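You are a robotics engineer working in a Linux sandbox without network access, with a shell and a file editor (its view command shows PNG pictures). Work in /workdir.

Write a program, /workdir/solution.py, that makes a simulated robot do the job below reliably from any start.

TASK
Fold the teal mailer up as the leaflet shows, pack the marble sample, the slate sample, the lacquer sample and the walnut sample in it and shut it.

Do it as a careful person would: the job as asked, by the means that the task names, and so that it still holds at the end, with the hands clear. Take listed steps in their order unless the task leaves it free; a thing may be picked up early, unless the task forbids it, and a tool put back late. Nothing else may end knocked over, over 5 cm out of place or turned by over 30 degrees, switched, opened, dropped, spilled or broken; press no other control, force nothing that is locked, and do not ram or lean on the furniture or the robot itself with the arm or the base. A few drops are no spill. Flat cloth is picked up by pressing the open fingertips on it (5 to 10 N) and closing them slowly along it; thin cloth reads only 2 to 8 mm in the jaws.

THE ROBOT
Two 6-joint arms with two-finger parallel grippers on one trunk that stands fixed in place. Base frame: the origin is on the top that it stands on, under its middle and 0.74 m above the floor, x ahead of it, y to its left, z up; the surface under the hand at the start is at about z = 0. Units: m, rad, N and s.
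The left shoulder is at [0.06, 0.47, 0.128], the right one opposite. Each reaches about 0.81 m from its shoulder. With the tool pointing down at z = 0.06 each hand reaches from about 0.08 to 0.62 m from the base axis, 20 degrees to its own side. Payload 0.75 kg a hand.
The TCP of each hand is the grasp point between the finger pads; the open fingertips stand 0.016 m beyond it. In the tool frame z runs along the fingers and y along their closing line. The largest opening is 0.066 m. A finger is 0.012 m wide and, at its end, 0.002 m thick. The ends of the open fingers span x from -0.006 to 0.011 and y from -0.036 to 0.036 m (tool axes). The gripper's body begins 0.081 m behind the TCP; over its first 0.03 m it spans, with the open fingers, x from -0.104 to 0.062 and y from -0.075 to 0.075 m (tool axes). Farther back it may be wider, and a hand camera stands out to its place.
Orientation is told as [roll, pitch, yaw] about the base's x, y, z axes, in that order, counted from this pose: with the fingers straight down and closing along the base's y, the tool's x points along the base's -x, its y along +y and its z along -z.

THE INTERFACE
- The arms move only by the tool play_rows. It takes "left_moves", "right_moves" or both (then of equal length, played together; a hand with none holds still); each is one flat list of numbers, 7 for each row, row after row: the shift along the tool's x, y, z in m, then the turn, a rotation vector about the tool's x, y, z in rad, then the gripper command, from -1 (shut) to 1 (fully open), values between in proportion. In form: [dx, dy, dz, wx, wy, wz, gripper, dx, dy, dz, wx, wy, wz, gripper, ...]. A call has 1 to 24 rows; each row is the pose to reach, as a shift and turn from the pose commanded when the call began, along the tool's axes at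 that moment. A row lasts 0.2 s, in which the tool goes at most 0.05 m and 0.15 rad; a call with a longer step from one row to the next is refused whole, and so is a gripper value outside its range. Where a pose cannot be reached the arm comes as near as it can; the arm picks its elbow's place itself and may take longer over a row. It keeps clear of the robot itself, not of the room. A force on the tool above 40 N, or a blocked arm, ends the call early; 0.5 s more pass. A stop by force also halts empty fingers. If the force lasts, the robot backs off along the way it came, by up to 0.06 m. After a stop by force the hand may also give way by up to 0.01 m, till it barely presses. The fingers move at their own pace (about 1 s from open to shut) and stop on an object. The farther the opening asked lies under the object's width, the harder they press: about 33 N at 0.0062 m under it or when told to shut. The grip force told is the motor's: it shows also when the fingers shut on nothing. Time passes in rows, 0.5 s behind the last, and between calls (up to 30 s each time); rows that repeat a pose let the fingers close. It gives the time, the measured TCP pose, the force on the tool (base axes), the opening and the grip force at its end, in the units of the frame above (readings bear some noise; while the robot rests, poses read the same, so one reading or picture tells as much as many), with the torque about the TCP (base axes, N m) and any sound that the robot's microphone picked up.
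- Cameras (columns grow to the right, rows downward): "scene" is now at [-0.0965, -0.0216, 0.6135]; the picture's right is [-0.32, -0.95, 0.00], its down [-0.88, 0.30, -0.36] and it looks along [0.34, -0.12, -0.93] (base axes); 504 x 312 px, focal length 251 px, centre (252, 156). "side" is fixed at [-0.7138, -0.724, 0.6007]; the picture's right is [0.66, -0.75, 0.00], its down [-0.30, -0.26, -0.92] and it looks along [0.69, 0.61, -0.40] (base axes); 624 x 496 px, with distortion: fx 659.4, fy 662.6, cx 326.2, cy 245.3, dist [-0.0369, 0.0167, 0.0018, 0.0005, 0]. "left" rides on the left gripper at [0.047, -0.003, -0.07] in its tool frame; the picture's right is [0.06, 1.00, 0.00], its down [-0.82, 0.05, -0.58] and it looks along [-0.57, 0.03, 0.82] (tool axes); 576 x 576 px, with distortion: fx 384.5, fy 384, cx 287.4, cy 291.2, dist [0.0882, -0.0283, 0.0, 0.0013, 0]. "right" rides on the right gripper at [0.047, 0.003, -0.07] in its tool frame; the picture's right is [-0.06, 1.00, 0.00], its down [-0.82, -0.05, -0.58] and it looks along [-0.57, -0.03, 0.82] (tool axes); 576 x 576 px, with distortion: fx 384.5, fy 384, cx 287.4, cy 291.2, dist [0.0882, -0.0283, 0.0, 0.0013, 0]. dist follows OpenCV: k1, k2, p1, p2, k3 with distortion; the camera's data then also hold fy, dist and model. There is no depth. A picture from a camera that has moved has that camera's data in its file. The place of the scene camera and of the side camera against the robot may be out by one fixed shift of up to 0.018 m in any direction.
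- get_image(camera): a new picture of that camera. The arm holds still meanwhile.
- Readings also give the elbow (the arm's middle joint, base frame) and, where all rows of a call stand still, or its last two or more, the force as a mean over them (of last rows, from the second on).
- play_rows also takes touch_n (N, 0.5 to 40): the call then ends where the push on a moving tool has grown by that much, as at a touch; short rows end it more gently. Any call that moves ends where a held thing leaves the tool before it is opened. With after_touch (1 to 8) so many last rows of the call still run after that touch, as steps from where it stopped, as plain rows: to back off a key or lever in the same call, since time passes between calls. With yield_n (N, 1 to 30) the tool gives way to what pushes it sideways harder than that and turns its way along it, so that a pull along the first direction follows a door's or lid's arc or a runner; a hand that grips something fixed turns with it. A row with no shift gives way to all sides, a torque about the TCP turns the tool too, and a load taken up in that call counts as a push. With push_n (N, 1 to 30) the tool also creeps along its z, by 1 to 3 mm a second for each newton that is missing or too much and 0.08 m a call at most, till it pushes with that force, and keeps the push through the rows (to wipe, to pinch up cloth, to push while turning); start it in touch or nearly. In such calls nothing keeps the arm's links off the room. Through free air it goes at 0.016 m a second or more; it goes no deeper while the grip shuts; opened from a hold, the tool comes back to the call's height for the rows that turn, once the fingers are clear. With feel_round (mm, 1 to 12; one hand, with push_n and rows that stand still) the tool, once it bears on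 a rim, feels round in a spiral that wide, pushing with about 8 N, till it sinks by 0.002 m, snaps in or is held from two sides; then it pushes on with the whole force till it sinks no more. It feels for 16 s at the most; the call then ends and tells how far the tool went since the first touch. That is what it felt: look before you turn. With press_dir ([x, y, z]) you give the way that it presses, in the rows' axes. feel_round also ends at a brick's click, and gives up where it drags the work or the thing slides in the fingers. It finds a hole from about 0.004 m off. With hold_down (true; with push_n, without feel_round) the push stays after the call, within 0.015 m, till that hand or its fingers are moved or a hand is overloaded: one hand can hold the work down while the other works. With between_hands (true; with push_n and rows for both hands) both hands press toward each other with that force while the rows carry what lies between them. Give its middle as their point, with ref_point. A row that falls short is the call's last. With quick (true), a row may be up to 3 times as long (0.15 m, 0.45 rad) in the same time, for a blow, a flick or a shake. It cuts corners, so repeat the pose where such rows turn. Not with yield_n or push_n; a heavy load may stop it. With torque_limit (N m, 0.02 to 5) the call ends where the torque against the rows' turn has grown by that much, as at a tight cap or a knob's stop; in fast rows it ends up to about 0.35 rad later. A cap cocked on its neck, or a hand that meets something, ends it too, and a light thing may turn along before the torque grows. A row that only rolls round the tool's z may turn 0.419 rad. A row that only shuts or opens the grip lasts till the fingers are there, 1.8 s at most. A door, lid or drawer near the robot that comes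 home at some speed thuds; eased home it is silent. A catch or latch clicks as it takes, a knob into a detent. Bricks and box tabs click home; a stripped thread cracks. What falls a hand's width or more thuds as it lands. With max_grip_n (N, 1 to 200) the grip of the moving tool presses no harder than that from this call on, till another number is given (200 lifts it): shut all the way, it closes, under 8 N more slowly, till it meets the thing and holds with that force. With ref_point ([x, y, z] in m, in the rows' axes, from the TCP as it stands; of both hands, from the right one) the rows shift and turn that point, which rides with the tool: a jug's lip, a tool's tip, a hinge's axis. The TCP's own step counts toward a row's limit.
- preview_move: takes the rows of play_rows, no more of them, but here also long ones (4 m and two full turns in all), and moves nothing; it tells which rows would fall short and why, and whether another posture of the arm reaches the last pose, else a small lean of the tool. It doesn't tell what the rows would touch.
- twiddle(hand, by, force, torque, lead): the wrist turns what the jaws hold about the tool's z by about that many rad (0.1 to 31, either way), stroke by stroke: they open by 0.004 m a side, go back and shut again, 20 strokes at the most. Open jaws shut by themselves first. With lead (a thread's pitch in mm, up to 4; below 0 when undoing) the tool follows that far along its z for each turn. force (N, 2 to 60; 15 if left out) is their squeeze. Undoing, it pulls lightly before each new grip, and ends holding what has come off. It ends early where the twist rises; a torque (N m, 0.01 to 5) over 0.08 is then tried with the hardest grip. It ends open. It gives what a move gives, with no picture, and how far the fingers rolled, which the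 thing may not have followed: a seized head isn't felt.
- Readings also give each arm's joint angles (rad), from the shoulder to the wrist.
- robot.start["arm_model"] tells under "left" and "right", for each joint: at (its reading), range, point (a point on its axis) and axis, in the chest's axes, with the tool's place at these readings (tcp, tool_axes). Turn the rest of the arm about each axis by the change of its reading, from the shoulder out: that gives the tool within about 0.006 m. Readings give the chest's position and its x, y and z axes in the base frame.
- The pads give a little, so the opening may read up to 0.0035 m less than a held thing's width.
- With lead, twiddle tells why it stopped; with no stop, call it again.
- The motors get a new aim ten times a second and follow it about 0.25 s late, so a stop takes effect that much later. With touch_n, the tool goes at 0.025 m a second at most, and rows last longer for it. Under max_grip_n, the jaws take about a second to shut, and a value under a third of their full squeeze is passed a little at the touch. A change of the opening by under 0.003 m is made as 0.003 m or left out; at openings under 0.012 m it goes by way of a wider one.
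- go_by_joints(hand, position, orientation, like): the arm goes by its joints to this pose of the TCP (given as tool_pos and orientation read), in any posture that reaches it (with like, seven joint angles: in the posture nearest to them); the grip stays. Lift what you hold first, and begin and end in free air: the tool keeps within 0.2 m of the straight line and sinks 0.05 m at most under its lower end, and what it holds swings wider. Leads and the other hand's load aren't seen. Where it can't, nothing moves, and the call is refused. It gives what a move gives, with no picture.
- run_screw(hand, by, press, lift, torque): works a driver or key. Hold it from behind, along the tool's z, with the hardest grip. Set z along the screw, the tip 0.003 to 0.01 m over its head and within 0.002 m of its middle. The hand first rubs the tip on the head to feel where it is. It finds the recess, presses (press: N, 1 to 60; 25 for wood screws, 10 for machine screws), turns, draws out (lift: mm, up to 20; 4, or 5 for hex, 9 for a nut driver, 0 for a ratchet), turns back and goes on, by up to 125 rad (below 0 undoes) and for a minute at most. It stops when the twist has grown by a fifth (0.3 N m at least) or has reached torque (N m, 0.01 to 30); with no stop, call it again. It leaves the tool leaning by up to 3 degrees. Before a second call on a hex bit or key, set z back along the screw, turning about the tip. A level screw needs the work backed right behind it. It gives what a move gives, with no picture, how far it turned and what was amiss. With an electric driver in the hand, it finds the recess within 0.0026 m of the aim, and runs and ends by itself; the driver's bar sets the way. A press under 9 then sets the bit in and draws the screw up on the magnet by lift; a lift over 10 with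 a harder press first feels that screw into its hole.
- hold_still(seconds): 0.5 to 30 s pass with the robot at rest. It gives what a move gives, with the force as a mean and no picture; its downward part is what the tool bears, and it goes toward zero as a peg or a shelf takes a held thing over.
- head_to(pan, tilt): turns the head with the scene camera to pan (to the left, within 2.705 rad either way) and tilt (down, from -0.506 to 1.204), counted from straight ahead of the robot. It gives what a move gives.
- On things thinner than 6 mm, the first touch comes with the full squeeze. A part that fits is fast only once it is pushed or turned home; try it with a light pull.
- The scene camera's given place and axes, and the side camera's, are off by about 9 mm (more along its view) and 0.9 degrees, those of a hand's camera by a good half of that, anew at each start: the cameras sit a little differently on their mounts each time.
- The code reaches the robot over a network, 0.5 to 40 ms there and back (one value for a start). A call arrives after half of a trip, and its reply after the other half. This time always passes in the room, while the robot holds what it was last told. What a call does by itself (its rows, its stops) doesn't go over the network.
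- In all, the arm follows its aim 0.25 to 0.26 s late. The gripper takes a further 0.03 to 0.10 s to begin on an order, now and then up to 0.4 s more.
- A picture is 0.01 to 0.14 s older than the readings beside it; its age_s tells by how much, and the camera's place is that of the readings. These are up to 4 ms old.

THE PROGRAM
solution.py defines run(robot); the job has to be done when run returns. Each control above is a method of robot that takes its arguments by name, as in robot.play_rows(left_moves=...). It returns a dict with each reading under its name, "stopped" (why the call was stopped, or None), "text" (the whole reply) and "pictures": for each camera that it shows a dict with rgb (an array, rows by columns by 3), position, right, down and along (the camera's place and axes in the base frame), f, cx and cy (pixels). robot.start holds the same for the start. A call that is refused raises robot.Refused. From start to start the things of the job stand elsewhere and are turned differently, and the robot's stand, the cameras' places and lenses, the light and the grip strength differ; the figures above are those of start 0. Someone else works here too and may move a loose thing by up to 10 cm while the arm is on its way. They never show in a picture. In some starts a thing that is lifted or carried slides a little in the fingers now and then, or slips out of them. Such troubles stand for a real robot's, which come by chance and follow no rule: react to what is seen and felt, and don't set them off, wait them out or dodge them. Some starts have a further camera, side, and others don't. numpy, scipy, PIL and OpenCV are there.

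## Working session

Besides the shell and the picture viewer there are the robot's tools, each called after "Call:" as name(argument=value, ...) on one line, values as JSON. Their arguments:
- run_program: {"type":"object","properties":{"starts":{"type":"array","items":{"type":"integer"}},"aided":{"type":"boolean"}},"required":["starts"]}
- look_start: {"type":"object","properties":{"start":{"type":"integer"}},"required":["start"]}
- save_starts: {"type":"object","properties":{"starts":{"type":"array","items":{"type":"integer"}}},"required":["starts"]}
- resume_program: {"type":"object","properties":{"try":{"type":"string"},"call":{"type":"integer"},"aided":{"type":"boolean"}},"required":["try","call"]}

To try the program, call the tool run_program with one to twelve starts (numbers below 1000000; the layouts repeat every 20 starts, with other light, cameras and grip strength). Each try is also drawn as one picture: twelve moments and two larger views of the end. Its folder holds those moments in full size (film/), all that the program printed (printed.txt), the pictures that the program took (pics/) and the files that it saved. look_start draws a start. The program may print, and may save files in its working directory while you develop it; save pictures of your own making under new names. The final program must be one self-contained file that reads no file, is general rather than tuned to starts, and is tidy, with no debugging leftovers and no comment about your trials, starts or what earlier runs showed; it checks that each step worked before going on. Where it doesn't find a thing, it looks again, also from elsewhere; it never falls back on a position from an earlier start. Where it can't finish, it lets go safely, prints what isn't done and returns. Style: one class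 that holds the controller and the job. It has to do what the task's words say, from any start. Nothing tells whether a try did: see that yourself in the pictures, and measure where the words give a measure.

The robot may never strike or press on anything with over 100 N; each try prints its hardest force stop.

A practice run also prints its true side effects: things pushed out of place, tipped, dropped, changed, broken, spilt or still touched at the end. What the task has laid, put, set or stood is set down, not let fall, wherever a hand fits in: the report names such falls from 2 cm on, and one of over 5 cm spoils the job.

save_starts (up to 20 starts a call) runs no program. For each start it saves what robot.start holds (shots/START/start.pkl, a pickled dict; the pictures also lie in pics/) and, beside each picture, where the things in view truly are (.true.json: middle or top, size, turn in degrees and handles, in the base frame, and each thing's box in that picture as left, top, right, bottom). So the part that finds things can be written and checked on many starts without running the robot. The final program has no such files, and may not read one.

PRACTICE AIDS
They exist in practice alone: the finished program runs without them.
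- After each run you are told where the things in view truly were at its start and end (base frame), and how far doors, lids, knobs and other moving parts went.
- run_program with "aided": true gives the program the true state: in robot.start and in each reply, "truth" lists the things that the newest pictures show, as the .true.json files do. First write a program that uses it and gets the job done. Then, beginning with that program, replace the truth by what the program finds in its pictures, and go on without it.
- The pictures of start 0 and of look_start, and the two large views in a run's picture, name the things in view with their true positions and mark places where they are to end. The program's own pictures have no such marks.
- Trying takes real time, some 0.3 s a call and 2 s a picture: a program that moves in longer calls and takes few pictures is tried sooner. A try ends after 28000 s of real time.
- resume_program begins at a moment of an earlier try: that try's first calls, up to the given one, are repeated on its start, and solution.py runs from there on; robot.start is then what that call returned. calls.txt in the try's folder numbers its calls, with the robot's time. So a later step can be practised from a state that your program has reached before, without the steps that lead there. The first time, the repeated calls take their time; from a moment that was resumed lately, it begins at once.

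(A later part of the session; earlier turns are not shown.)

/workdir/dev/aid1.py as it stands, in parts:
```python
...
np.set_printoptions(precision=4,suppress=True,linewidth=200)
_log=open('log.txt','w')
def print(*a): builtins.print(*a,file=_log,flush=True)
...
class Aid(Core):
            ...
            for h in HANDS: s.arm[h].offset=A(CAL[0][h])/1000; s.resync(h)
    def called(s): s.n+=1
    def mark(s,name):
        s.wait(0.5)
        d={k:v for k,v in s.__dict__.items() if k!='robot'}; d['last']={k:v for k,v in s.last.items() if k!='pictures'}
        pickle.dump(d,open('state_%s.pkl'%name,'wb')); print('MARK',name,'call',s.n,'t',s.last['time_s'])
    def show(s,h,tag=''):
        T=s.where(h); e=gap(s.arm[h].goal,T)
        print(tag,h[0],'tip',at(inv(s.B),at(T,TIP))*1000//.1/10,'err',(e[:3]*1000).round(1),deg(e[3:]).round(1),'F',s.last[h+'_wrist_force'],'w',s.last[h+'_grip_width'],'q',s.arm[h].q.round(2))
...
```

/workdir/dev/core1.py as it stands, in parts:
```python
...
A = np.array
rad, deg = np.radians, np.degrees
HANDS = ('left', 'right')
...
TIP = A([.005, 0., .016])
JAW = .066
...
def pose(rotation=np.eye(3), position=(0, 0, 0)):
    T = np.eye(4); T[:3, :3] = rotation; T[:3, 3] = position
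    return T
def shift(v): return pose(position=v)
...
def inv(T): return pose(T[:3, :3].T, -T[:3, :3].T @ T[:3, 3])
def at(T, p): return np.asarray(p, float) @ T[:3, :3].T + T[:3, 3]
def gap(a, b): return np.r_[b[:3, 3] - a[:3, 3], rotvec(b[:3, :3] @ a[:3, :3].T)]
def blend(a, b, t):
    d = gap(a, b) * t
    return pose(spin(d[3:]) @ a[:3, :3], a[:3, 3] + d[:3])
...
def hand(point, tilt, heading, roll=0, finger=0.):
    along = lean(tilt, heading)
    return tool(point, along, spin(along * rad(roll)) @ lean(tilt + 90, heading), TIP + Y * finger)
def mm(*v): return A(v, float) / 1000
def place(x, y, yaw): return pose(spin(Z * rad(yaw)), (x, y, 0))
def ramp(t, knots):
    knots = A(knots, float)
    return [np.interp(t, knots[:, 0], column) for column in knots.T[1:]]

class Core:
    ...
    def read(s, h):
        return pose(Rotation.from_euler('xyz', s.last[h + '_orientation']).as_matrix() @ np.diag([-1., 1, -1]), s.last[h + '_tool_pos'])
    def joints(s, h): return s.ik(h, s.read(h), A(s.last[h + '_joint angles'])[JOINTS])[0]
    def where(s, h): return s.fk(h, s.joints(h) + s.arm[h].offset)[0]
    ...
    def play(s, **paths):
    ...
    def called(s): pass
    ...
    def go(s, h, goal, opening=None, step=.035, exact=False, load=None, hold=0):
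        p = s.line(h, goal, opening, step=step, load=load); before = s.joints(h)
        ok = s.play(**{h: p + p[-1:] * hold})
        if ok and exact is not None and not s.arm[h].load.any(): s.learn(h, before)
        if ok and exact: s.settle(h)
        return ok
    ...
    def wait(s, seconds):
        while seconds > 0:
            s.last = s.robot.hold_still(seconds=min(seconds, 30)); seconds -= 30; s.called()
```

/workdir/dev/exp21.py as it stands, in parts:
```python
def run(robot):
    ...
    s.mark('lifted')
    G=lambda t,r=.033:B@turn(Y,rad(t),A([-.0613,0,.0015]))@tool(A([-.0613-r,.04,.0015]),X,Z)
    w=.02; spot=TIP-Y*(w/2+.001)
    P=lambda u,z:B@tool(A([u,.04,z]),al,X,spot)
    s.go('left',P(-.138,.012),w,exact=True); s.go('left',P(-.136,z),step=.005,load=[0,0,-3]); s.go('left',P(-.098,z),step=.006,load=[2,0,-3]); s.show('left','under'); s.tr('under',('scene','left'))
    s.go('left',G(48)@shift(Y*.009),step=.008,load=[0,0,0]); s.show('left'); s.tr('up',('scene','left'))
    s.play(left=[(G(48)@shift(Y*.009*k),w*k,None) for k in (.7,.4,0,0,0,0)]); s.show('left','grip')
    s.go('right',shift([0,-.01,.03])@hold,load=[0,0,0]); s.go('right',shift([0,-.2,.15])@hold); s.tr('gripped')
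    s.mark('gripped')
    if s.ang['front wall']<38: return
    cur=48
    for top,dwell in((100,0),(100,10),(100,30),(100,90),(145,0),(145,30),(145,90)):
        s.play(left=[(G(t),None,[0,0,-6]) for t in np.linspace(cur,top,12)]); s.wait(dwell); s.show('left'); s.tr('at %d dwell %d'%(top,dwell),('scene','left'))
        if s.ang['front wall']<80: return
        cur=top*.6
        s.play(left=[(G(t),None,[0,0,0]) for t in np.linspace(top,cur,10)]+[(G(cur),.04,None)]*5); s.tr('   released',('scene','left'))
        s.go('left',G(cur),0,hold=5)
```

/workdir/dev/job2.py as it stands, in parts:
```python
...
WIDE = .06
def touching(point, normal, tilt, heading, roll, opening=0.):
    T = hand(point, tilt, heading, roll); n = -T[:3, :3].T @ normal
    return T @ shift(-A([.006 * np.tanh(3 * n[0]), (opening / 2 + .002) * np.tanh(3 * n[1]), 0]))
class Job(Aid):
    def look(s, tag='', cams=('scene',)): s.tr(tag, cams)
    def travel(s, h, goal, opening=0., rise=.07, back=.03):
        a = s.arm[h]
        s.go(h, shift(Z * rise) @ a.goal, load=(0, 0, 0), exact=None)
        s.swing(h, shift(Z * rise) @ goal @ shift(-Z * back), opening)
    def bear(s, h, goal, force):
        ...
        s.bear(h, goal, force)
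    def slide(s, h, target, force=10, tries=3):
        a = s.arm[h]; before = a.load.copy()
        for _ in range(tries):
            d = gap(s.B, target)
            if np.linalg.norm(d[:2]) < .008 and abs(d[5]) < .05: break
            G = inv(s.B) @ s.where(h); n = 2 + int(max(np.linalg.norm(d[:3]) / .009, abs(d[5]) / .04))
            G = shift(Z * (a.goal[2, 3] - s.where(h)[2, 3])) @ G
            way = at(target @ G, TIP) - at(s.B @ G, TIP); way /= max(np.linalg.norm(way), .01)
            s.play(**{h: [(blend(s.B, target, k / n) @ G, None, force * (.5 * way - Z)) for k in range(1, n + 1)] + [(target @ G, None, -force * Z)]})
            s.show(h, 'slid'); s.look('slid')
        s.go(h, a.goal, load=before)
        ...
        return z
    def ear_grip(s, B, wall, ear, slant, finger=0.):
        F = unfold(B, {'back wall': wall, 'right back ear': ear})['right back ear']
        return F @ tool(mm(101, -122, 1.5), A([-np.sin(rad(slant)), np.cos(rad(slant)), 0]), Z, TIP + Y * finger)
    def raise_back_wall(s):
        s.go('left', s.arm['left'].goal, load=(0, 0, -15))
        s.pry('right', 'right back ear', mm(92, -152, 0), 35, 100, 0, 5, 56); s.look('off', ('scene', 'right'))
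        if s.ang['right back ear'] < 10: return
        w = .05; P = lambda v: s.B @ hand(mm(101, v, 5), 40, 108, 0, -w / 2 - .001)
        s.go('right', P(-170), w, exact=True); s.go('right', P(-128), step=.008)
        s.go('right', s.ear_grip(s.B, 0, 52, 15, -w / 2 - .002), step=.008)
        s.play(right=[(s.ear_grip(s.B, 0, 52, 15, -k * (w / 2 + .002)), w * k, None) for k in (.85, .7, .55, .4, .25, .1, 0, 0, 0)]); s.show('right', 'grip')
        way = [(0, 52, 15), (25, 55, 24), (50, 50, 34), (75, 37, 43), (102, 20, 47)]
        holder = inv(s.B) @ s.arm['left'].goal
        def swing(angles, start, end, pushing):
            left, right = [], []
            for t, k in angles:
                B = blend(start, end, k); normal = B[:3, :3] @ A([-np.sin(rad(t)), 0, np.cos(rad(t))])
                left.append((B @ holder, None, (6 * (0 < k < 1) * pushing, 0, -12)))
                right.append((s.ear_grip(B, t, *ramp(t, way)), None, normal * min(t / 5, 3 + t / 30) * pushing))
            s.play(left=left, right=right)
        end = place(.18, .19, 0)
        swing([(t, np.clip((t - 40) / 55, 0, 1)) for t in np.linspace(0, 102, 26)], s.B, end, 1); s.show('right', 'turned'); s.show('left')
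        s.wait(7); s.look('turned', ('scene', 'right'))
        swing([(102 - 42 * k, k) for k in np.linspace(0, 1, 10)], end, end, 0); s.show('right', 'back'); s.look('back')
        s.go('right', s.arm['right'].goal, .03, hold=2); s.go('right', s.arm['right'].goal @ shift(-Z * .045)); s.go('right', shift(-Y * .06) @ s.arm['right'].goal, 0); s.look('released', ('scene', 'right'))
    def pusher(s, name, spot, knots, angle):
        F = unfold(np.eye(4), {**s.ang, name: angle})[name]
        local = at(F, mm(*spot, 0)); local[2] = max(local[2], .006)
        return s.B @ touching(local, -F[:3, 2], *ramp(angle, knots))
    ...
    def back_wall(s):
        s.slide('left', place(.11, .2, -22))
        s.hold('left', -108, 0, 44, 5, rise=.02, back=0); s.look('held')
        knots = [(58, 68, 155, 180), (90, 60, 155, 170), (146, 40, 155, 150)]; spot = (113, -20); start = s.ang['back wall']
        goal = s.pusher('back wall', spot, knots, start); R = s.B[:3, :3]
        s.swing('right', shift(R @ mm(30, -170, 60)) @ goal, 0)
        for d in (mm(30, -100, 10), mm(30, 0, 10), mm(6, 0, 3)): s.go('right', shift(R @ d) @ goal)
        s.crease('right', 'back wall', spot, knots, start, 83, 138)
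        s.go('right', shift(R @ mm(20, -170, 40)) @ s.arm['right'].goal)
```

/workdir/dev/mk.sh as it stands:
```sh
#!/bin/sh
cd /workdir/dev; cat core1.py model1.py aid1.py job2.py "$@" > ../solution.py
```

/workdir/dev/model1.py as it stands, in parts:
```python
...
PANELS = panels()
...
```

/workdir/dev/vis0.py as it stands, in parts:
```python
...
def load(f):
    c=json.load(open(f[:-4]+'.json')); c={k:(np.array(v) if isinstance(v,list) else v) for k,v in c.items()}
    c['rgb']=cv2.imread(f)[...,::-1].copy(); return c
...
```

Call:
resume_program(try="026_start0", call=35, aided=true)

```text
start 0: the program ran to its end; ended at 115 s after 81 calls; force stops 1, the hardest at 40 N; side effects: mailer is still touched; picture: runs/027_start0/film.png
truly, at the start (base frame, m): teal mailer middle [0.125, 0.146, 0.002], turned -92.0 degrees; marble sample middle [0.141, -0.23, 0.014], turned 179.0 degrees; teal mailer inside top [0.129, 0.146, 0.003], turned -92.0 degrees; slate sample middle [0.056, -0.318, 0.014], turned 179.0 degrees; lacquer sample middle [0.063, -0.225, 0.014], turned 173.0 degrees; walnut sample middle [0.134, -0.324, 0.014], turned 173.0 degrees; fingertip towel middle [0.454, 0.679, 0.019], its own corners [[0.475, 0.755, 0.003], [0.546, 0.674, 0.003], [0.334, 0.617, 0.003], [0.465, 0.736, 0.029]], 33% lying open; teal mailer left lid wing middle [0.315, 0.249, 0.002], turned to 0.0 degrees (shut 90.0, open 0.0); blue pyjama top middle [0.324, -0.4, 0.029], its own corners (two of the hem, then the upper outer ends) [[0.372, -0.42, 0.002], [0.306, -0.414, 0.001], [0.238, -0.42, 0.001], [0.389, -0.362, 0.001]], the middle of its top edge [0.269, -0.385, 0.022], 20% lying open; fingertip towel middle [0.28, 0.71,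 0.023], its own corners [[0.336, 0.695, 0.003], [0.292, 0.608, 0.003], [0.227, 0.621, 0.003], [0.358, 0.745, 0.003]], 27% lying open; teal mailer left back ear middle [0.222, 0.265, 0.002], turned to 0.0 degrees (shut 90.0, open 0.0); teal mailer left inner wall middle [0.133, 0.345, 0.002], turned to 0.0 degrees (shut 90.0, open 0.0); teal mailer left wall top middle [0.132, 0.311, 0.002], turned to 0.0 degrees (shut 90.0, open 0.0); sample board middle [0.098, -0.274, 0.005], turned 176.0 degrees; teal mailer left outer wall middle [0.13, 0.276, 0.002], turned to 0.0 degrees (shut 90.0, open 0.0); teal mailer tuck flap middle [0.397, 0.135, 0.002], turned to -0.0 degrees (shut 90.0, open 0.0)
truly, at the end (base frame, m): teal mailer middle [0.083, 0.202, 0.002], turned -89.0 degrees; marble sample middle [0.141, -0.23, 0.014], turned 179.0 degrees; teal mailer inside top [0.087, 0.202, 0.003], turned -89.0 degrees; slate sample middle [0.056, -0.318, 0.014], turned 179.0 degrees; lacquer sample middle [0.063, -0.225, 0.014], turned 173.0 degrees; walnut sample middle [0.134, -0.324, 0.014], turned 173.0 degrees; teal mailer right back ear middle [0.176, 0.081, 0.002], turned to 0.0 degrees (shut 90.0, open 0.0); teal mailer front wall middle [-0.01, 0.201, 0.002], turned to 0.4 degrees (shut 90.0, open 0.0); teal mailer right wall top middle [0.085, 0.037, 0.002], turned to -0.1 degrees (shut 90.0, open 0.0); teal mailer right inner wall middle [0.086, 0.003, 0.002], turned to -0.1 degrees (shut 90.0, open 0.0); teal mailer right outer wall middle [0.085, 0.072, 0.002], turned to 0.1 degrees (shut 90.0, open 0.0); teal mailer right lid wing middle [0.27, 0.094, 0.002], turned to 0.5 degrees (shut 90.0, open 0.0); teal mailer back wall middle [0.176, 0.204, 0.002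], turned to -0.0 degrees (shut 90.0, open 0.0); teal mailer left outer wall middle [0.081, 0.332, 0.002], turned to 0.2 degrees (shut 90.0, open 0.0); teal mailer left front ear middle [-0.01, 0.323, 0.002], turned to 0.2 degrees (shut 90.0, open 0.0); teal mailer right front ear middle [-0.007, 0.079, 0.002], turned to 0.0 degrees (shut 90.0, open 0.0)
truly, parts that move: teal mailer left lid wing turns from 90 (shut) to 0 (open) degrees: 0 at the start, 0 to 0 on the way, 0 at the end; teal mailer left back ear turns from 90 (shut) to 0 (open) degrees: 0 at the start, 0 to 0.3 on the way, 0.3 at the end; teal mailer left inner wall turns from 90 (shut) to 0 (open) degrees: 0 at the start, 0 to 0 on the way, 0 at the end; teal mailer left wall top turns from 90 (shut) to 0 (open) degrees: 0 at the start, -0.1 to 0 on the way, -0 at the end; teal mailer left outer wall turns from 90 (shut) to 0 (open) degrees: 0 at the start, 0 to 0.8 on the way, 0.2 at the end; teal mailer tuck flap turns from 90 (shut) to 0 (open) degrees: -0 at the start, -0 to -0 on the way, -0 at the end; teal mailer front wall turns from 90 (shut) to 0 (open) degrees: 0 at the start, 0 to 0.4 on the way, 0.4 at the end; teal mailer back wall turns from 90 (shut) to 0 (open) degrees: -0 at the start, -0 to -0 on the way, -0 at the end
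```

```bash
cd /workdir/runs/027_start0; cut -c1-220 log.txt; ls pics
```

```text
TR  t 38.6 [0.081, 0.195, 0.002] -3.6 tilt 0 {'rbe': 0.8, 'lowa': 0.8}
tilt 35 w 0 push 5 down 5 z -2.1 [ 4.6 -1.3 -2.4] [ 2.4  7.1 13.1] -> 0.7 [0.082, 0.196, 0.002]
   TEXT stopped in row 3 (right hand): the force on the tool passed its limit at 40 N (the readings are from after the stop); the commanded pose is now the measured one
tilt 44 w 0 push 5 down 5 z -1.7 [  1.3 -10.3  -1.9] [-2.8  4.  15.2] -> 0.7 [0.082, 0.196, 0.002]
tilt 35 w 0.04 push 5 down 5 z -1.7 [-2.4  0.3 -1.6] [-2.2  7.1 16.3] -> 0.3 [0.083, 0.197, 0.002]
tilt 44 w 0.04 push 5 down 5 z -0.9 [ 3.4 -1.6 -1.1] [ 0.5  4.4 15.3] -> 0.3 [0.083, 0.197, 0.002]
tilt 50 w 0.06 push 5 down 5 z -0.8 [ 2.8  0.2 -1.3] [-1.5  4.3 13.7] -> 0.3 [0.083, 0.197, 0.002]
tilt 25 w 0.04 push 5 down 5 z -2.0 [-1.1  1.5 -1.9] [-1.7  7.  14.2] -> 0.2 [0.083, 0.198, 0.002]
tilt 35 w 0.04 push 3 down 2 z -1.6 [2.7 0.3 1.2] [ 1.9  4.7 14.9] -> 0.2 [0.083, 0.198, 0.002]
tilt 35 w 0.04 push 8 down 5 z -1.8 [-1.7  3.5 -0.6] [-2.1  9.1 17.7] -> 0.2 [0.083, 0.198, 0.002]
TR  t 100.1 [0.083, 0.198, 0.002] -0.9 tilt 0 {}
tilt 50 w 0.06 push 9 down 7 z -1.1 [ 2.9 -0.3 -1.1] [-3.5  8.3 16. ] -> -0.0 [0.083, 0.201, 0.002]
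TR  t 106.7 [0.083, 0.201, 0.002] 0.2 tilt 0 {}
tilt 35 w 0 push 8 down 5 z -1.8 [-0.3  4.3  0.7] [-2.3 10.4 17.5] -> -0.0 [0.083, 0.202, 0.002]
TR  t 115.5 [0.083, 0.202, 0.002] 0.7 tilt 0 {}
042_scene.json
042_scene.png
049_right.json
049_right.png
057_right.json
057_right.png
065_right.json
065_right.png
073_right.json
073_right.png
083_right.json
083_right.png
092_right.json
092_right.png
102_right.json
102_right.png
113_right.json
113_right.png
115_scene.json
115_scene.png
121_right.json
121_right.png
123_scene.json
123_scene.png
132_right.json
132_right.png
134_scene.json
134_scene.png
```

```bash
cd /workdir/runs; cut -c1-200 023_start0/log.txt | head -24; grep -n "pry(" 023_start0/solution.py 021_start0/solution.py; python3 - <<'E'
import cv2,numpy as np
ims=[cv2.imread(f'027_start0/pics/{n}_right.png')[130:460,100:480] for n in('049','065','083')]
cv2.imwrite('../pics/a.png',np.hstack(ims))
E
```

```text
TR start t 1.6 [0.125, 0.146, 0.002] -2.4 tilt 0 {}
bear 9 l tip [-59.7  13.7   2.8] err [ 0.4  3.6 -0.1] [ 0.2 -0.2  0.3] F [-1.1, 3.7, 18.2] w 0.0 q [ 2.01  0.14  2.4  -0.98  0.86 -2.42]
bear 9 r tip [167.8 -43.1   1.1] err [-2.1 -2.7 -0.3] [-0.5 -0.1  1. ] F [-1.0, -7.4, 15.9] w 0.0 q [1.03 0.71 1.38 0.78 0.6  0.38]
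TR slid t 30.7 [0.09, 0.188, 0.002] 3.0 tilt 0 {'rlwi': 0.6}
 l tip [-67.7  23.6   2.5] err [ 1.4 -1.3 -0.4] [-0.6  0.5  0.6] F [0.7, -7.9, 11.9] w 0.0 q [ 2.26  0.11  2.45 -0.82  0.98 -2.29]
 r tip [168.  -40.6   0.5] err [ 9.9 -3.2 -0.8] [-0.4 -0.6 -0.2] F [-1.9, -8.1, 13.4] w 0.0 q [1.15 0.84 1.13 0.64 0.65 0.6 ]
bear 12 l tip [-9.7 -6.7  2.8] err [ 0.1  3.3 -0.1] [-0.2  0.4  1.1] F [-5.4, 5.1, 25.7] w 0.0 q [ 2.    0.19  2.35 -0.85  1.01 -2.3 ]
bear 15 l tip [-9.7 -6.7  2.8] err [ 0.1  3.3 -0.1] [-0.2  0.4  1.1] F [-2.8, 4.8, 29.3] w 0.0 q [ 2.    0.19  2.35 -0.85  1.01 -2.3 ]
TR held t 38.6 [0.09, 0.188, 0.002] 3.0 tilt 0 {'rlwi': 0.6}
bear 5 r tip [  93.1 -165.6   -0.9] err [ 1.2 -0.   0. ] [-0.2 -0.5  0.3] F [-1.5, -4.3, 9.3] w 0.0 q [ 1.1   0.46  1.97  1.58  0.48 -0.47]
slid r tip [  96.5 -154.4   -1. ] err [ 4.7 -2.8 -0.2] [-0.1 -0.1 -0.4] F [-2.4, -18.5, 9.5] w 0.0 q [ 1.12  0.48  1.92  1.54  0.46 -0.41]
pried r tip [  96.9 -136.4   39.5] err [ 5.  -0.8  0.7] [ 0.1  0.  -0.6] F [0.3, -7.3, 1.0] w 0.0 q [ 1.14  0.43  1.84  1.3   0.47 -0.13]
TR pried t 53.7 [0.09, 0.188, 0.002] 3.2 tilt 0 {'rbe': 45.7, 'rlwi': 0.6}
TR off t 54.4 [0.09, 0.188, 0.002] 3.2 tilt 0 {'rbe': 17.6, 'rlwi': 0.6}
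MARK pried call 47 t 55.4
under r tip [ 106.9 -117.1   17.2] err [11.6 -5.6  0.2] [-0.3 -0.4 -0.8] F [-0.9, -11.1, 8.7] w 0.0501 q [ 1.13  0.57  1.65  1.13  0.6  -0.06]
TR under t 61.5 [0.09, 0.188, 0.002] 3.2 tilt 0 {'rbe': 17.6, 'rlwi': 0.6}
grip r tip [ 101.2 -111.    19.5] err [ 0.2  0.8 -3.2] [-0.1 -0.5  0.1] F [2.7, 10.3, 0.2] w 0.0018 q [1.12 0.6  1.52 0.88 0.73 0.43]
TR gripped t 65.4 [0.091, 0.188, 0.002] 3.1 tilt 0 {'rbe': 51.3, 'rlwi': 0.6, 'bwa': 1.7}
turned r tip [  46.4 -121.    38.1] err [0. 0. 0.] [0. 0. 0.] F [3.8, -5.5, 3.7] w 0.0018 q [ 1.52  0.39  1.87 -1.17  0.27  1.34]
TR turned t 79.1 [0.09, 0.188, 0.002] 2.9 tilt 0 {'rbe': 22.5, 'rlwi': 0.6, 'bwa': 95.0}
TR back t 79.9 [0.09, 0.188, 0.002] 2.9 tilt 0 {'rbe': 22.5, 'rlwi': 0.6, 'bwa': 95.1}
TR carried t 81.7 [0.092, 0.187, 0.002] 1.9 tilt 0 {'rbe': 22.9, 'rlwi': 0.6, 'bwa': 95.3}
 r tip [  45.8 -120.7   37.5] err [0. 0. 0.] [0. 0. 0.] F [5.5, -4.1, 2.4] w 0.0018 q [ 1.53  0.39  1.87 -1.17  0.31  1.36]
023_start0/solution.py:262:    def pry(s, h, name, edge, tilt, heading, roll, push, top):
023_start0/solution.py:281:        z = s.pry('right', 'right back ear', mm(92, -152, 0), 48, 100, 0, 5, 44); s.look('off', ('scene', 'right'))
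```

View /workdir/pics/a.png

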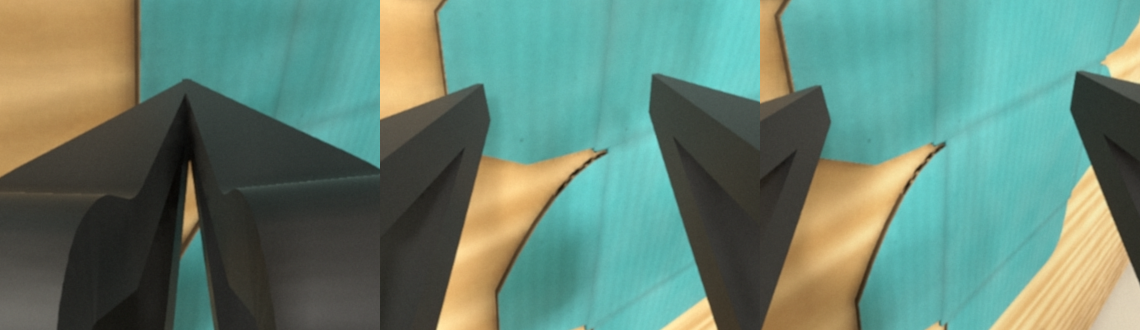

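```bash
cd /workdir/dev; cat > exp28.py <<'E'
def trial(s,h,name,edge,tilt,heading,w,push,down,top=14,out=.012):
    p=PANELS[name]; inward=np.cross(p.axis,Z); radius=(p.hinge-edge)@inward; R=s.B[:3,:3]; B=s.B
    if not s.arm['left'].load.any(): s.bear('left',s.B @ touching(mm(-15,0, 3), Z, 42,-10,-90,WIDE),15)
    P=lambda point: B@hand(point,tilt,heading,0,-w/2-.001)
    start=P(edge-inward*out)
    s.go(h,shift(Z*.012)@start,w,load=(0,0,0),exact=True)
    s.go(h,shift(-Z*.001)@start,step=.005,load=(0,0,-6)); z=s.where(h)[2,3]-start[2,3]
    def tip():
        r=s.robot.get_image(camera=h); s.called(); T={t['name']:t for t in r['truth']}
        return '%s %s |'%((at(inv(B)@s.where(h),TIP-Y*(w/2+.001))-edge)[1:]*1000//.1/10,T.get('teal mailer '+name,{}).get('now'))
    s.go(h,P(edge+Z*z),step=.005,load=R@(push*inward-down*Z),hold=1); o_=[tip()]; q=s.arm[h].q
    for ts in((0,2,4),(6,8),(10,12,14)):
        rows=[]
        for t in rad(A(ts)):
            o,up=-inward*np.cos(t)+Z*np.sin(t),inward*np.sin(t)+Z*np.cos(t)
            rows.append((P(edge+Z*z+(inward+o)*radius),None,R@(-push*o+.2*push*up*min(1,3*t))))
        s.play(**{h:rows}); o_.append(tip())
    print('tilt',tilt,'w',w,'push',push,'down',down,'z %.1f q4 %.2f'%(z*1000,q[4]),*o_)
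    s.go(h,shift(R@(-inward*.02))@s.arm[h].goal,load=(0,0,0),exact=None)
def run(robot):
    s=Job(robot,('026_start0','raised')); s.look()
    e=mm(92,-152,0)
    for tilt,heading,w,push,down in((35,92,0,5,5),(35,92,.04,5,5),(25,92,.04,5,5),(35,92,.04,8,5),(35,92,0,8,5),(48,115,0,5,5),(48,115,.04,5,5),(54,110,.06,8,5)):
        trial(s,'right','right back ear',e,tilt,heading,w,push,down)
        s.look()
E
./mk.sh exp28.py
```

```text
(no output)
```

Call:
resume_program(try="026_start0", call=35, aided=true)

```text
start 0: the program ran to its end; ended at 108 s after 110 calls; force stops 0; side effects: mailer is still touched; picture: runs/028_start0/film.png
truly, at the start (base frame, m): teal mailer middle [0.125, 0.146, 0.002], turned -92.0 degrees; marble sample middle [0.141, -0.23, 0.014], turned 179.0 degrees; teal mailer inside top [0.129, 0.146, 0.003], turned -92.0 degrees; slate sample middle [0.056, -0.318, 0.014], turned 179.0 degrees; lacquer sample middle [0.063, -0.225, 0.014], turned 173.0 degrees; walnut sample middle [0.134, -0.324, 0.014], turned 173.0 degrees; fingertip towel middle [0.454, 0.679, 0.019], its own corners [[0.475, 0.755, 0.003], [0.546, 0.674, 0.003], [0.334, 0.617, 0.003], [0.465, 0.736, 0.029]], 33% lying open; teal mailer left lid wing middle [0.315, 0.249, 0.002], turned to 0.0 degrees (shut 90.0, open 0.0); blue pyjama top middle [0.324, -0.4, 0.029], its own corners (two of the hem, then the upper outer ends) [[0.372, -0.42, 0.002], [0.306, -0.414, 0.001], [0.238, -0.42, 0.001], [0.389, -0.362, 0.001]], the middle of its top edge [0.269, -0.385, 0.022], 20% lying open; fingertip towel middle [0.28, 0.71, 0.023], its own corners [[0.336, 0.695, 0.003], [0.292, 0.608, 0.003], [0.227, 0.621, 0.003], [0.358, 0.745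, 0.003]], 27% lying open; teal mailer left back ear middle [0.222, 0.265, 0.002], turned to 0.0 degrees (shut 90.0, open 0.0); teal mailer left inner wall middle [0.133, 0.345, 0.002], turned to 0.0 degrees (shut 90.0, open 0.0); teal mailer left wall top middle [0.132, 0.311, 0.002], turned to 0.0 degrees (shut 90.0, open 0.0); sample board middle [0.098, -0.274, 0.005], turned 176.0 degrees; teal mailer left outer wall middle [0.13, 0.276, 0.002], turned to 0.0 degrees (shut 90.0, open 0.0); teal mailer tuck flap middle [0.397, 0.135, 0.002], turned to -0.0 degrees (shut 90.0, open 0.0)
truly, at the end (base frame, m): teal mailer middle [0.084, 0.201, 0.002], turned -88.0 degrees; marble sample middle [0.141, -0.23, 0.014], turned 179.0 degrees; teal mailer inside top [0.088, 0.201, 0.003], turned -88.0 degrees; slate sample middle [0.056, -0.318, 0.014], turned 179.0 degrees; lacquer sample middle [0.063, -0.225, 0.014], turned 173.0 degrees; walnut sample middle [0.134, -0.324, 0.014], turned 173.0 degrees; teal mailer right back ear middle [0.179, 0.081, 0.002], turned to -0.0 degrees (shut 90.0, open 0.0); teal mailer front wall middle [-0.009, 0.199, 0.002], turned to 0.4 degrees (shut 90.0, open 0.0); teal mailer right wall top middle [0.088, 0.037, 0.002], turned to -0.1 degrees (shut 90.0, open 0.0); teal mailer right inner wall middle [0.089, 0.002, 0.002], turned to -0.1 degrees (shut 90.0, open 0.0); teal mailer right outer wall middle [0.087, 0.071, 0.002], turned to 0.2 degrees (shut 90.0, open 0.0); teal mailer right lid wing middle [0.272, 0.096, 0.002], turned to 0.5 degrees (shut 90.0, open 0.0); teal mailer back wall middle [0.177, 0.204, 0.002], turned to -0.0 degrees (shut 90.0, open 0.0); teal mailer left outer wall middle [0.08, 0.331, 0.002],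 turned to 0.8 degrees (shut 90.0, open 0.0); teal mailer left front ear middle [-0.011, 0.321, 0.002], turned to 0.2 degrees (shut 90.0, open 0.0); teal mailer right front ear middle [-0.005, 0.077, 0.002], turned to 0.0 degrees (shut 90.0, open 0.0)
truly, parts that move: teal mailer left lid wing turns from 90 (shut) to 0 (open) degrees: 0 at the start, 0 to 0 on the way, 0 at the end; teal mailer left back ear turns from 90 (shut) to 0 (open) degrees: 0 at the start, 0 to 0 on the way, 0 at the end; teal mailer left inner wall turns from 90 (shut) to 0 (open) degrees: 0 at the start, 0 to 0 on the way, 0 at the end; teal mailer left wall top turns from 90 (shut) to 0 (open) degrees: 0 at the start, 0 to 0 on the way, 0 at the end; teal mailer left outer wall turns from 90 (shut) to 0 (open) degrees: 0 at the start, 0 to 0.8 on the way, 0.8 at the end; teal mailer tuck flap turns from 90 (shut) to 0 (open) degrees: -0 at the start, -0 to -0 on the way, -0 at the end; teal mailer front wall turns from 90 (shut) to 0 (open) degrees: 0.4 at the start, 0.4 to 0.4 on the way, 0.4 at the end; teal mailer right back ear turns from 90 (shut) to 0 (open) degrees: 0.8 at the start, 0 to 9.3 on the way, -0 at the end
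```

```bash
cd /workdir/runs/028_start0; cut -c1-220 log.txt
```

```text
TR  t 38.6 [0.081, 0.195, 0.002] -3.6 tilt 0 {'rbe': 0.8, 'lowa': 0.8}
tilt 35 w 0 push 5 down 5 z -2.4 q4 0.25 [-0.6 -2.4] 0.5 | [-0.3 -1.9] 0.5 | [0.1 1.4] 2.6 | [ 6.8 13. ] 1.1 |
TR  t 48.4 [0.082, 0.196, 0.002] -2.9 tilt 0 {'rbe': 1.1, 'lowa': 0.8}
tilt 35 w 0.04 push 5 down 5 z -1.8 q4 0.32 [-0.7 -1.7] 1.0 | [-0.3 -1.3] 1.2 | [-0.4  0.8] 3.4 | [0.5 6.2] 8.7 |
TR  t 58.5 [0.082, 0.196, 0.002] -2.7 tilt 0 {'lowa': 0.8}
tilt 25 w 0.04 push 5 down 5 z -2.3 q4 0.57 [-0.8 -1.9] -0.0 | [-0.4 -0.9] 0.8 | [-0.3  0.5] 2.3 | [0.  4.1] 6.0 |
TR  t 66.8 [0.082, 0.196, 0.002] -2.5 tilt 0 {'lowa': 0.8}
tilt 35 w 0.04 push 8 down 5 z -1.7 q4 0.32 [-0.1 -1.4] 0.0 | [ 1.4 -0.1] 1.3 | [1.7 1.8] 3.3 | [ 9.8 16.7] 0.1 |
TR  t 76.3 [0.082, 0.197, 0.002] -1.7 tilt 0 {'lowa': 0.8}
tilt 35 w 0 push 8 down 5 z -1.9 q4 0.29 [-0.8 -2.5] -0.0 | [ 0.1 -1.7] 0.4 | [1.  3.2] 4.9 | [ 9.2 17.1] 0.3 |
TR  t 83.6 [0.083, 0.199, 0.002] -0.9 tilt 0 {'lowa': 0.8}
tilt 48 w 0 push 5 down 5 z -1.5 q4 0.61 [-2.1 -1.9] 0.1 | [-1.7 -1.6] 0.3 | [-1.5  1.9] 3.7 | [-0.6  7.2] 9.3 |
TR  t 93.0 [0.083, 0.2, 0.002] -0.0 tilt 0 {'lowa': 0.8}
tilt 48 w 0.04 push 5 down 5 z -1.3 q4 0.63 [-1.6 -1.5] 0.1 | [-1.1 -0.7] 0.1 | [-1.1  0.7] 1.5 | [-0.5  6.2] 7.1 |
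TR  t 100.2 [0.083, 0.201, 0.002] 0.9 tilt 0 {'lowa': 0.8}
tilt 54 w 0.06 push 8 down 5 z -1.1 q4 0.61 [-2.6 -0.8] -0.0 | [-1.3 -0.1] 0.3 | [-1.1  0.2] 0.6 | [-0.6  5.6] 6.3 |
TR  t 108.3 [0.084, 0.201, 0.002] 1.5 tilt 0 {'lowa': 0.8}
```

```bash
cd /workdir/dev
python3 - <<'E'
s=open('job2.py').read()
a=s.index("    def slide("); b=s.index("    def ear_grip(")
s=s[:a]+'''    def slide(s, target, hands=HANDS, force=9, tries=3):
        before = {h: s.arm[h].load.copy() for h in hands}
        for _ in range(tries):
            if len(hands) == 1: target = pose(s.B[:3, :3], target[:3, 3])
            d = gap(s.B, target)
            if np.linalg.norm(d[:2]) < .009 and abs(d[5]) < .06: break
            end = blend(s.B, target, 1.2); paths = {}
            n = 2 + int(max(np.linalg.norm(d[:3]) / .012, abs(d[5]) / .05))
            for h in hands:
                G = inv(s.B) @ shift(gap(s.arm[h].goal, s.where(h))[:3] * (1, 1, 0)) @ s.arm[h].goal
                way = at(end @ G, TIP) - at(s.B @ G, TIP); way /= max(np.linalg.norm(way), .01)
                paths[h] = [(blend(s.B, end, k / n) @ G, None, force * (.6 * way - Z)) for k in range(1, n + 1)] + [(end @ G, None, -force * Z)]
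            s.play(**paths); s.look('slid')
            for h in hands: s.show(h, 'slid')
        s.play(**{h: [(s.arm[h].goal, None, before[h])] for h in hands})
    def pry(s, h, name, edge, tilt, heading, roll, push, top, travel=True):
        p = PANELS[name]; inward = np.cross(p.axis, Z); radius = (p.hinge - edge) @ inward; R = s.B[:3, :3]
        P = lambda point: s.B @ hand(point, tilt, heading, roll, -(JAW / 2 + .001) * np.cos(rad(roll)))
        start = P(edge - inward * .012)
        if travel: s.travel(h, start, JAW)
        z = s.bear(h, start, 5)
        s.go(h, P(edge + Z * z), step=.005, load=R @ (push * inward - 5 * Z)); s.show(h, 'slid')
        rows = []
        for t in rad(np.arange(0, top + 1, 2.)):
            out, up = -inward * np.cos(t) + Z * np.sin(t), inward * np.sin(t) + Z * np.cos(t)
            rows.append((P(edge + Z * z + (inward + out) * radius), None, R @ (-push * out + .2 * push * up * min(1, 3 * t))))
        s.play(**{h: rows}); s.show(h, 'pried'); s.look('pried', ('scene', h))
        s.go(h, shift(R @ (-inward * .025)) @ s.arm[h].goal, load=(0, 0, 0), exact=None)
        return z
'''+s[b:]
s=s.replace("mm(92, -152, 0), 35, 100, 0, 5, 56)","mm(92, -152, 0), 49, 112, 0, 5, 52)")
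s=s.replace("w = .05; P = lambda v: s.B @ hand(mm(101, v, 5), 40, 108, 0, -w / 2 - .001)","w = JAW; P = lambda v: s.B @ hand(mm(101, v, 5), 47, 112, 0, -w / 2 - .001)")
s=s.replace("for k in np.linspace(0, 1, 10)], end, end, 0)","for k in np.linspace(0, 1, 14)], end, place(.175, .18, -24), 0)")
s=s.replace("s.slide('left', place(.11, .2, -22))","s.slide(place(.11, .2, -22), ['left'])")
s=s.replace("(6 * (0 < k < 1) * pushing, 0, -12)","(6 * (0 < k < 1) * pushing, 0, -12 if pushing else -6)")
open('job2.py','w').write(s)
E
cat > exp29.py <<'E'
def run(robot):
    s=Job(robot,('026_start0','raised')); s.look('start')
    s.raise_back_wall(); s.mark('raised')
    if s.ang['back wall']<40: return
    s.back_wall(); s.mark('back')
FAKE={'start':{'B':(.081,.195,-3.6)},'slid':[{'B':(.11,.2,-22)}],'off':{'right back ear':22},'released':{'B':(.175,.18,-22),'back wall':59},'rest back wall':{'back wall':86,'right back ear':-8},'front off':{'front wall':17},'rest front wall':{'front wall':86}}
E
./mk.sh exp29.py; ALL=1 python3 fake.py | cut -c1-200 | head -70
```

```text
CLEAR 347 go<bear<pry<raise_back_wall:299 r:f-/table=4 r:f-/right back ear=5
CLEAR 347 go<bear<pry<raise_back_wall:299 r:f-/table=4 r:f-/right back ear=5
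CLEAR 347 go<pry<raise_back_wall:299 r:f-/right back ear=-2 r:f-/table=4
CLEAR 347 pry<raise_back_wall:299 r:f-/right back ear=0
CLEAR 347 go<raise_back_wall:302 r:f-/right back ear=2
CLEAR 347 go<raise_back_wall:303 r:f-/right back ear=-7
CLEAR 347 swing<raise_back_wall:315 l:f+/back wall=1 l:f-/back wall=1
CLEAR 347 swing<raise_back_wall:315 l:f-/back wall=-0 l:f+/back wall=1
CLEAR 347 swing<raise_back_wall:317 l:f+/back wall=-1 l:f-/back wall=-0
MARK raised call 57 t 79.70000000000003
CLEAR 349 slide<back_wall:337 l:f+/front wall=-3 l:f-/front wall=-2 l:f+/table=6
CLEAR 349 go<bear<hold<back_wall:338 l:f+/front wall=-1 l:f-/front wall=0
CLEAR 349 go<bear<hold<back_wall:338 l:f+/front wall=-1 l:f-/front wall=0
CLEAR 349 go<bear<hold<back_wall:338 l:f+/front wall=-1 l:f-/front wall=0
CLEAR 349 go<back_wall:342 r:rail/tuck flap=2 r:rail/lid=2
CLEAR 349 go<back_wall:342 r:rail/lid=-8 r:rail/tuck flap=-0 r:d405/right lid wing=2 r:f-/back wall=3
CLEAR 349 crease<back_wall:343 r:body/tuck flap=-36 r:body/lid=-35 rarm/tuck flap=-29 r:d405/right lid wing=-26
CLEAR 349 crease<back_wall:343 r:body/tuck flap=-35 r:body/lid=-35 r:body/right lid wing=-26 rarm/tuck flap=-21
MARK back call 76 t 114.80000000000003
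 time 114.80000000000003
```

Call:
resume_program(try="026_start0", call=35, aided=true)

```text
start 0: the program ran to its end; ended at 86 s after 37 calls; force stops 1, the hardest at 40 N; side effects: mailer is still touched; picture: runs/029_start0/film.png
truly, at the start (base frame, m): teal mailer middle [0.125, 0.146, 0.002], turned -92.0 degrees; marble sample middle [0.141, -0.23, 0.014], turned 179.0 degrees; teal mailer inside top [0.129, 0.146, 0.003], turned -92.0 degrees; slate sample middle [0.056, -0.318, 0.014], turned 179.0 degrees; lacquer sample middle [0.063, -0.225, 0.014], turned 173.0 degrees; walnut sample middle [0.134, -0.324, 0.014], turned 173.0 degrees; fingertip towel middle [0.454, 0.679, 0.019], its own corners [[0.475, 0.755, 0.003], [0.546, 0.674, 0.003], [0.334, 0.617, 0.003], [0.465, 0.736, 0.029]], 33% lying open; teal mailer left lid wing middle [0.315, 0.249, 0.002], turned to 0.0 degrees (shut 90.0, open 0.0); blue pyjama top middle [0.324, -0.4, 0.029], its own corners (two of the hem, then the upper outer ends) [[0.372, -0.42, 0.002], [0.306, -0.414, 0.001], [0.238, -0.42, 0.001], [0.389, -0.362, 0.001]], the middle of its top edge [0.269, -0.385, 0.022], 20% lying open; fingertip towel middle [0.28, 0.71, 0.023], its own corners [[0.336, 0.695, 0.003], [0.292, 0.608, 0.003], [0.227, 0.621, 0.003], [0.358, 0.745, 0.003]], 27% lying open; teal mailer left back ear middle [0.222, 0.265, 0.002], turned to 0.0 degrees (shut 90.0, open 0.0); teal mailer left inner wall middle [0.133, 0.345, 0.002], turned to 0.0 degrees (shut 90.0, open 0.0); teal mailer left wall top middle [0.132, 0.311, 0.002], turned to 0.0 degrees (shut 90.0, open 0.0); sample board middle [0.098, -0.274, 0.005], turned 176.0 degrees; teal mailer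 left outer wall middle [0.13, 0.276, 0.002], turned to 0.0 degrees (shut 90.0, open 0.0); teal mailer tuck flap middle [0.397, 0.135, 0.002], turned to -0.0 degrees (shut 90.0, open 0.0)
truly, at the end (base frame, m): teal mailer middle [0.161, 0.172, 0.002], turned -106.0 degrees; marble sample middle [0.141, -0.23, 0.014], turned 179.0 degrees; teal mailer inside top [0.165, 0.171, 0.003], turned -106.0 degrees; slate sample middle [0.056, -0.318, 0.014], turned 179.0 degrees; lacquer sample middle [0.063, -0.225, 0.014], turned 173.0 degrees; walnut sample middle [0.134, -0.324, 0.014], turned 173.0 degrees; teal mailer front wall middle [0.071, 0.197, 0.002], turned to 0.6 degrees (shut 90.0, open 0.0); teal mailer right back ear middle [0.203, 0.037, 0.031], turned to 29.0 degrees (shut 90.0, open 0.0); teal mailer back wall middle [0.244, 0.149, 0.021], turned to 38.3 degrees (shut 90.0, open 0.0); teal mailer left outer wall middle [0.196, 0.297, 0.002], turned to 0.0 degrees (shut 90.0, open 0.0); teal mailer right inner wall middle [0.107, -0.02, 0.002], turned to 0.1 degrees (shut 90.0, open 0.0); teal mailer right wall top middle [0.116, 0.013, 0.002], turned to 0.3 degrees (shut 90.0, open 0.0); teal mailer left front ear middle [0.105, 0.315, 0.002], turned to 0.7 degrees (shut 90.0, open 0.0); teal mailer right lid wing middle [0.284, 0.023, 0.078], turned to 0.5 degrees (shut 90.0, open 0.0); teal mailer right outer wall middle [0.126, 0.047, 0.002], turned to 0.1 degrees (shut 90.0, open 0.0); teal mailer left back ear middle [0.276, 0.267, 0.02], turned to 0.3 degrees (shut 90.0, open 0.0)
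truly, parts that move: teal mailer left lid wing turns from 90 (shut) to 0 (open) degrees: 0 at the start, 0 to 0 on the way, 0 at the end; teal mailer left back ear turns from 90 (shut) to 0 (open) degrees: 0 at the start, 0 to 0.3 on the way, 0.3 at the end; teal mailer left inner wall turns from 90 (shut) to 0 (open) degrees: 0 at the start, 0 to 0 on the way, 0 at the end; teal mailer left wall top turns from 90 (shut) to 0 (open) degrees: 0 at the start, 0 to 0 on the way, -0 at the end; teal mailer left outer wall turns from 90 (shut) to 0 (open) degrees: 0 at the start, 0 to 0.8 on the way, 0 at the end; teal mailer tuck flap turns from 90 (shut) to 0 (open) degrees: -0 at the start, -0 to -0 on the way, -0 at the end; teal mailer front wall turns from 90 (shut) to 0 (open) degrees: 0.4 at the start, 0.4 to 0.7 on the way, 0.6 at the end; teal mailer right back ear turns from 90 (shut) to 0 (open) degrees: 0.8 at the start, 0.8 to 53.9 on the way, 29 at the end
```

```bash
cd /workdir/runs/029_start0; cut -c1-200 log.txt
```

```text
TR start t 38.6 [0.081, 0.195, 0.002] -3.6 tilt 0 {'rbe': 0.8, 'lowa': 0.8}
bear 5 z -1.6 r tip [  82.4 -148.3   23.8] err [-1.4 -4.7 -0.1] [-0.5  0.3  0.4] F [-3.3, -13.1, 16.6] w 0.0645 q [ 1.17  0.43  1.92  1.45  0.51 -0.33]
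slid r tip [  87.6 -134.1   24.3] err [ 3.8 -3.   0.3] [-0.3  0.3 -0.6] F [-3.3, -22.4, 16.5] w 0.0654 q [ 1.18  0.46  1.87  1.41  0.5  -0.29]
pried r tip [  89.1 -108.9   69.6] err [5.4 0.1 0.8] [ 0.  -0.3 -0.6] F [-2.2, -10.3, 6.3] w 0.0654 q [1.2  0.42 1.74 1.16 0.54 0.02]
TR pried t 55.1 [0.082, 0.196, 0.002] -2.6 tilt 0 {'rbe': 53.9, 'lowa': 0.8}
TR off t 56.0 [0.082, 0.196, 0.002] -2.6 tilt 0 {'rbe': 22.9, 'lowa': 0.8}
grip r tip [  99.9 -110.8   19.7] err [-1.  1. -3.] [-0.1 -0.   0.2] F [2.4, 9.9, 0.3] w 0.0018 q [1.18 0.54 1.63 0.9  0.59 0.51]
   TEXT stopped in row 20 (left hand): the force on the tool passed its limit at 40 N (the readings are from after the stop); the commanded pose is now the measured one
turned r tip [ 113.  -113.4   42.2] err [0. 0. 0.] [0. 0. 0.] F [1.9, -1.6, 1.6] w 0.0021 q [ 1.37  0.43  1.71 -0.3   0.34  0.98]
 l tip [24.7  6.9  6.4] err [0. 0. 0.] [0. 0. 0.] F [2.0, -1.1, 0.2] w 0.06 q [ 1.89  0.15  2.36 -0.77  1.04  2.44]
TR turned t 77.0 [0.12, 0.19, 0.002] 2.7 tilt 0 {'rbe': 44.0, 'fwa': 0.7, 'bwa': 59.9}
back r tip [  62.3 -145.1   44.3] err [ 1.5 -1.1 -0.8] [-1.1 -0.5  0.7] F [2.7, -1.2, -3.4] w 0.0021 q [ 1.45  0.4   1.73 -0.65  0.56  1.77]
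TR back t 81.2 [0.161, 0.172, 0.002] -15.2 tilt 0 {'rbe': 51.7, 'fwa': 0.6, 'bwa': 60.7, 'lfe': 0.7}
TR released t 84.7 [0.161, 0.172, 0.002] -15.5 tilt 0 {'fwa': 0.6, 'rbe': 29.0, 'bwa': 38.3, 'lfe': 0.7}
MARK raised call 72 t 85.8
```

```bash
cd /workdir/dev; python3 - <<'E'
s=open('aid1.py').read()
s=s.replace("    def called(s): s.n+=1\n","""    def called(s):
        s.n+=1
        for h in HANDS:
            a=s.arm[h]; pickle.dump((s.n,h,s.joints(h),a.q,a.slack,a.load,getattr(a,'lead',0),s.last[h+'_wrist_force'],s.last[h+'_moment']),_rec); _rec.flush()
""").replace("_log=open('log.txt','w')","_log=open('log.txt','w'); _rec=open('rec.pkl','wb')")
open('aid1.py','w').write(s)
s=open('job2.py').read()
a=s.index("        way = [(0, 52, 15)"); b=s.index("    def pusher(")
s=s[:a]+'''        s.mark('gripped')
        s.turn_by_ear()
    def turn_by_ear(s):
        way = [(0, 52, 15), (25, 55, 24), (50, 50, 34), (75, 37, 43), (102, 20, 47)]
        def swing(first, last, end, rest, force):
            left, right = [], []; start = s.B; holder = inv(start) @ s.arm['left'].goal
            drag = gap(start, end)[:3]; drag /= max(np.linalg.norm(drag), .02)
            n = 3 + int(max(abs(last - first) / 5, np.linalg.norm(gap(start, end)[:3]) / .01))
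            for k in np.linspace(0, 1, n):
                t = first + (last - first) * k; B = blend(start, end, k); normal = B[:3, :3] @ A([-np.sin(rad(t)), 0, np.cos(rad(t))])
                left.append((B @ holder, None, force * (.6 * drag * (k < 1) - Z)))
                right.append((s.ear_grip(B, t, *ramp(t, way)), None, normal * np.clip((t - rest) / 5, 0, 3 + t / 30) + 2 * drag * (k < 1)))
            ok = s.play(left=left, right=right); s.B = end; s.show('right', 'swung'); s.show('left')
        swing(0, 55, s.B, 0, 11)
        swing(55, 55, place(.185, .19, 0), 0, 7); s.look('carried')
        swing(55, 102, s.B, 0, 11)
        s.wait(7); s.look('turned', ('scene', 'right'))
        swing(102, 60, s.B, 60, 4)
        swing(60, 60, place(.17, .18, -28), 60, 3); s.look('back')
        s.go('right', s.arm['right'].goal, .03, hold=2); s.go('right', s.arm['right'].goal @ shift(-Z * .045)); s.go('right', shift(-Y * .06) @ s.arm['right'].goal, 0); s.look('released', ('scene', 'right'))
'''+s[b:]
s=s.replace("def slide(s, target, hands=HANDS, force=9,","def slide(s, target, hands=HANDS, force=8,")
open('job2.py','w').write(s)
E
sed -i "s/FAKE={/FAKE={'carried':{'back wall':55},/" exp29.py; ./mk.sh exp29.py; ALL=1 python3 fake.py | cut -c1-200 | grep -v "f[+-]/" | head -70
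```

```text
MARK gripped call 50 t 60.300000000000026
MARK raised call 60 t 84.60000000000004
CLEAR 358 go<back_wall:351 r:rail/tuck flap=2 r:rail/lid=2
CLEAR 358 crease<back_wall:352 r:body/tuck flap=-36 r:body/lid=-35 rarm/tuck flap=-29 r:d405/right lid wing=-26
CLEAR 358 crease<back_wall:352 r:body/tuck flap=-35 r:body/lid=-35 r:body/right lid wing=-26 rarm/tuck flap=-21
MARK back call 79 t 119.70000000000003
 time 119.70000000000003
```

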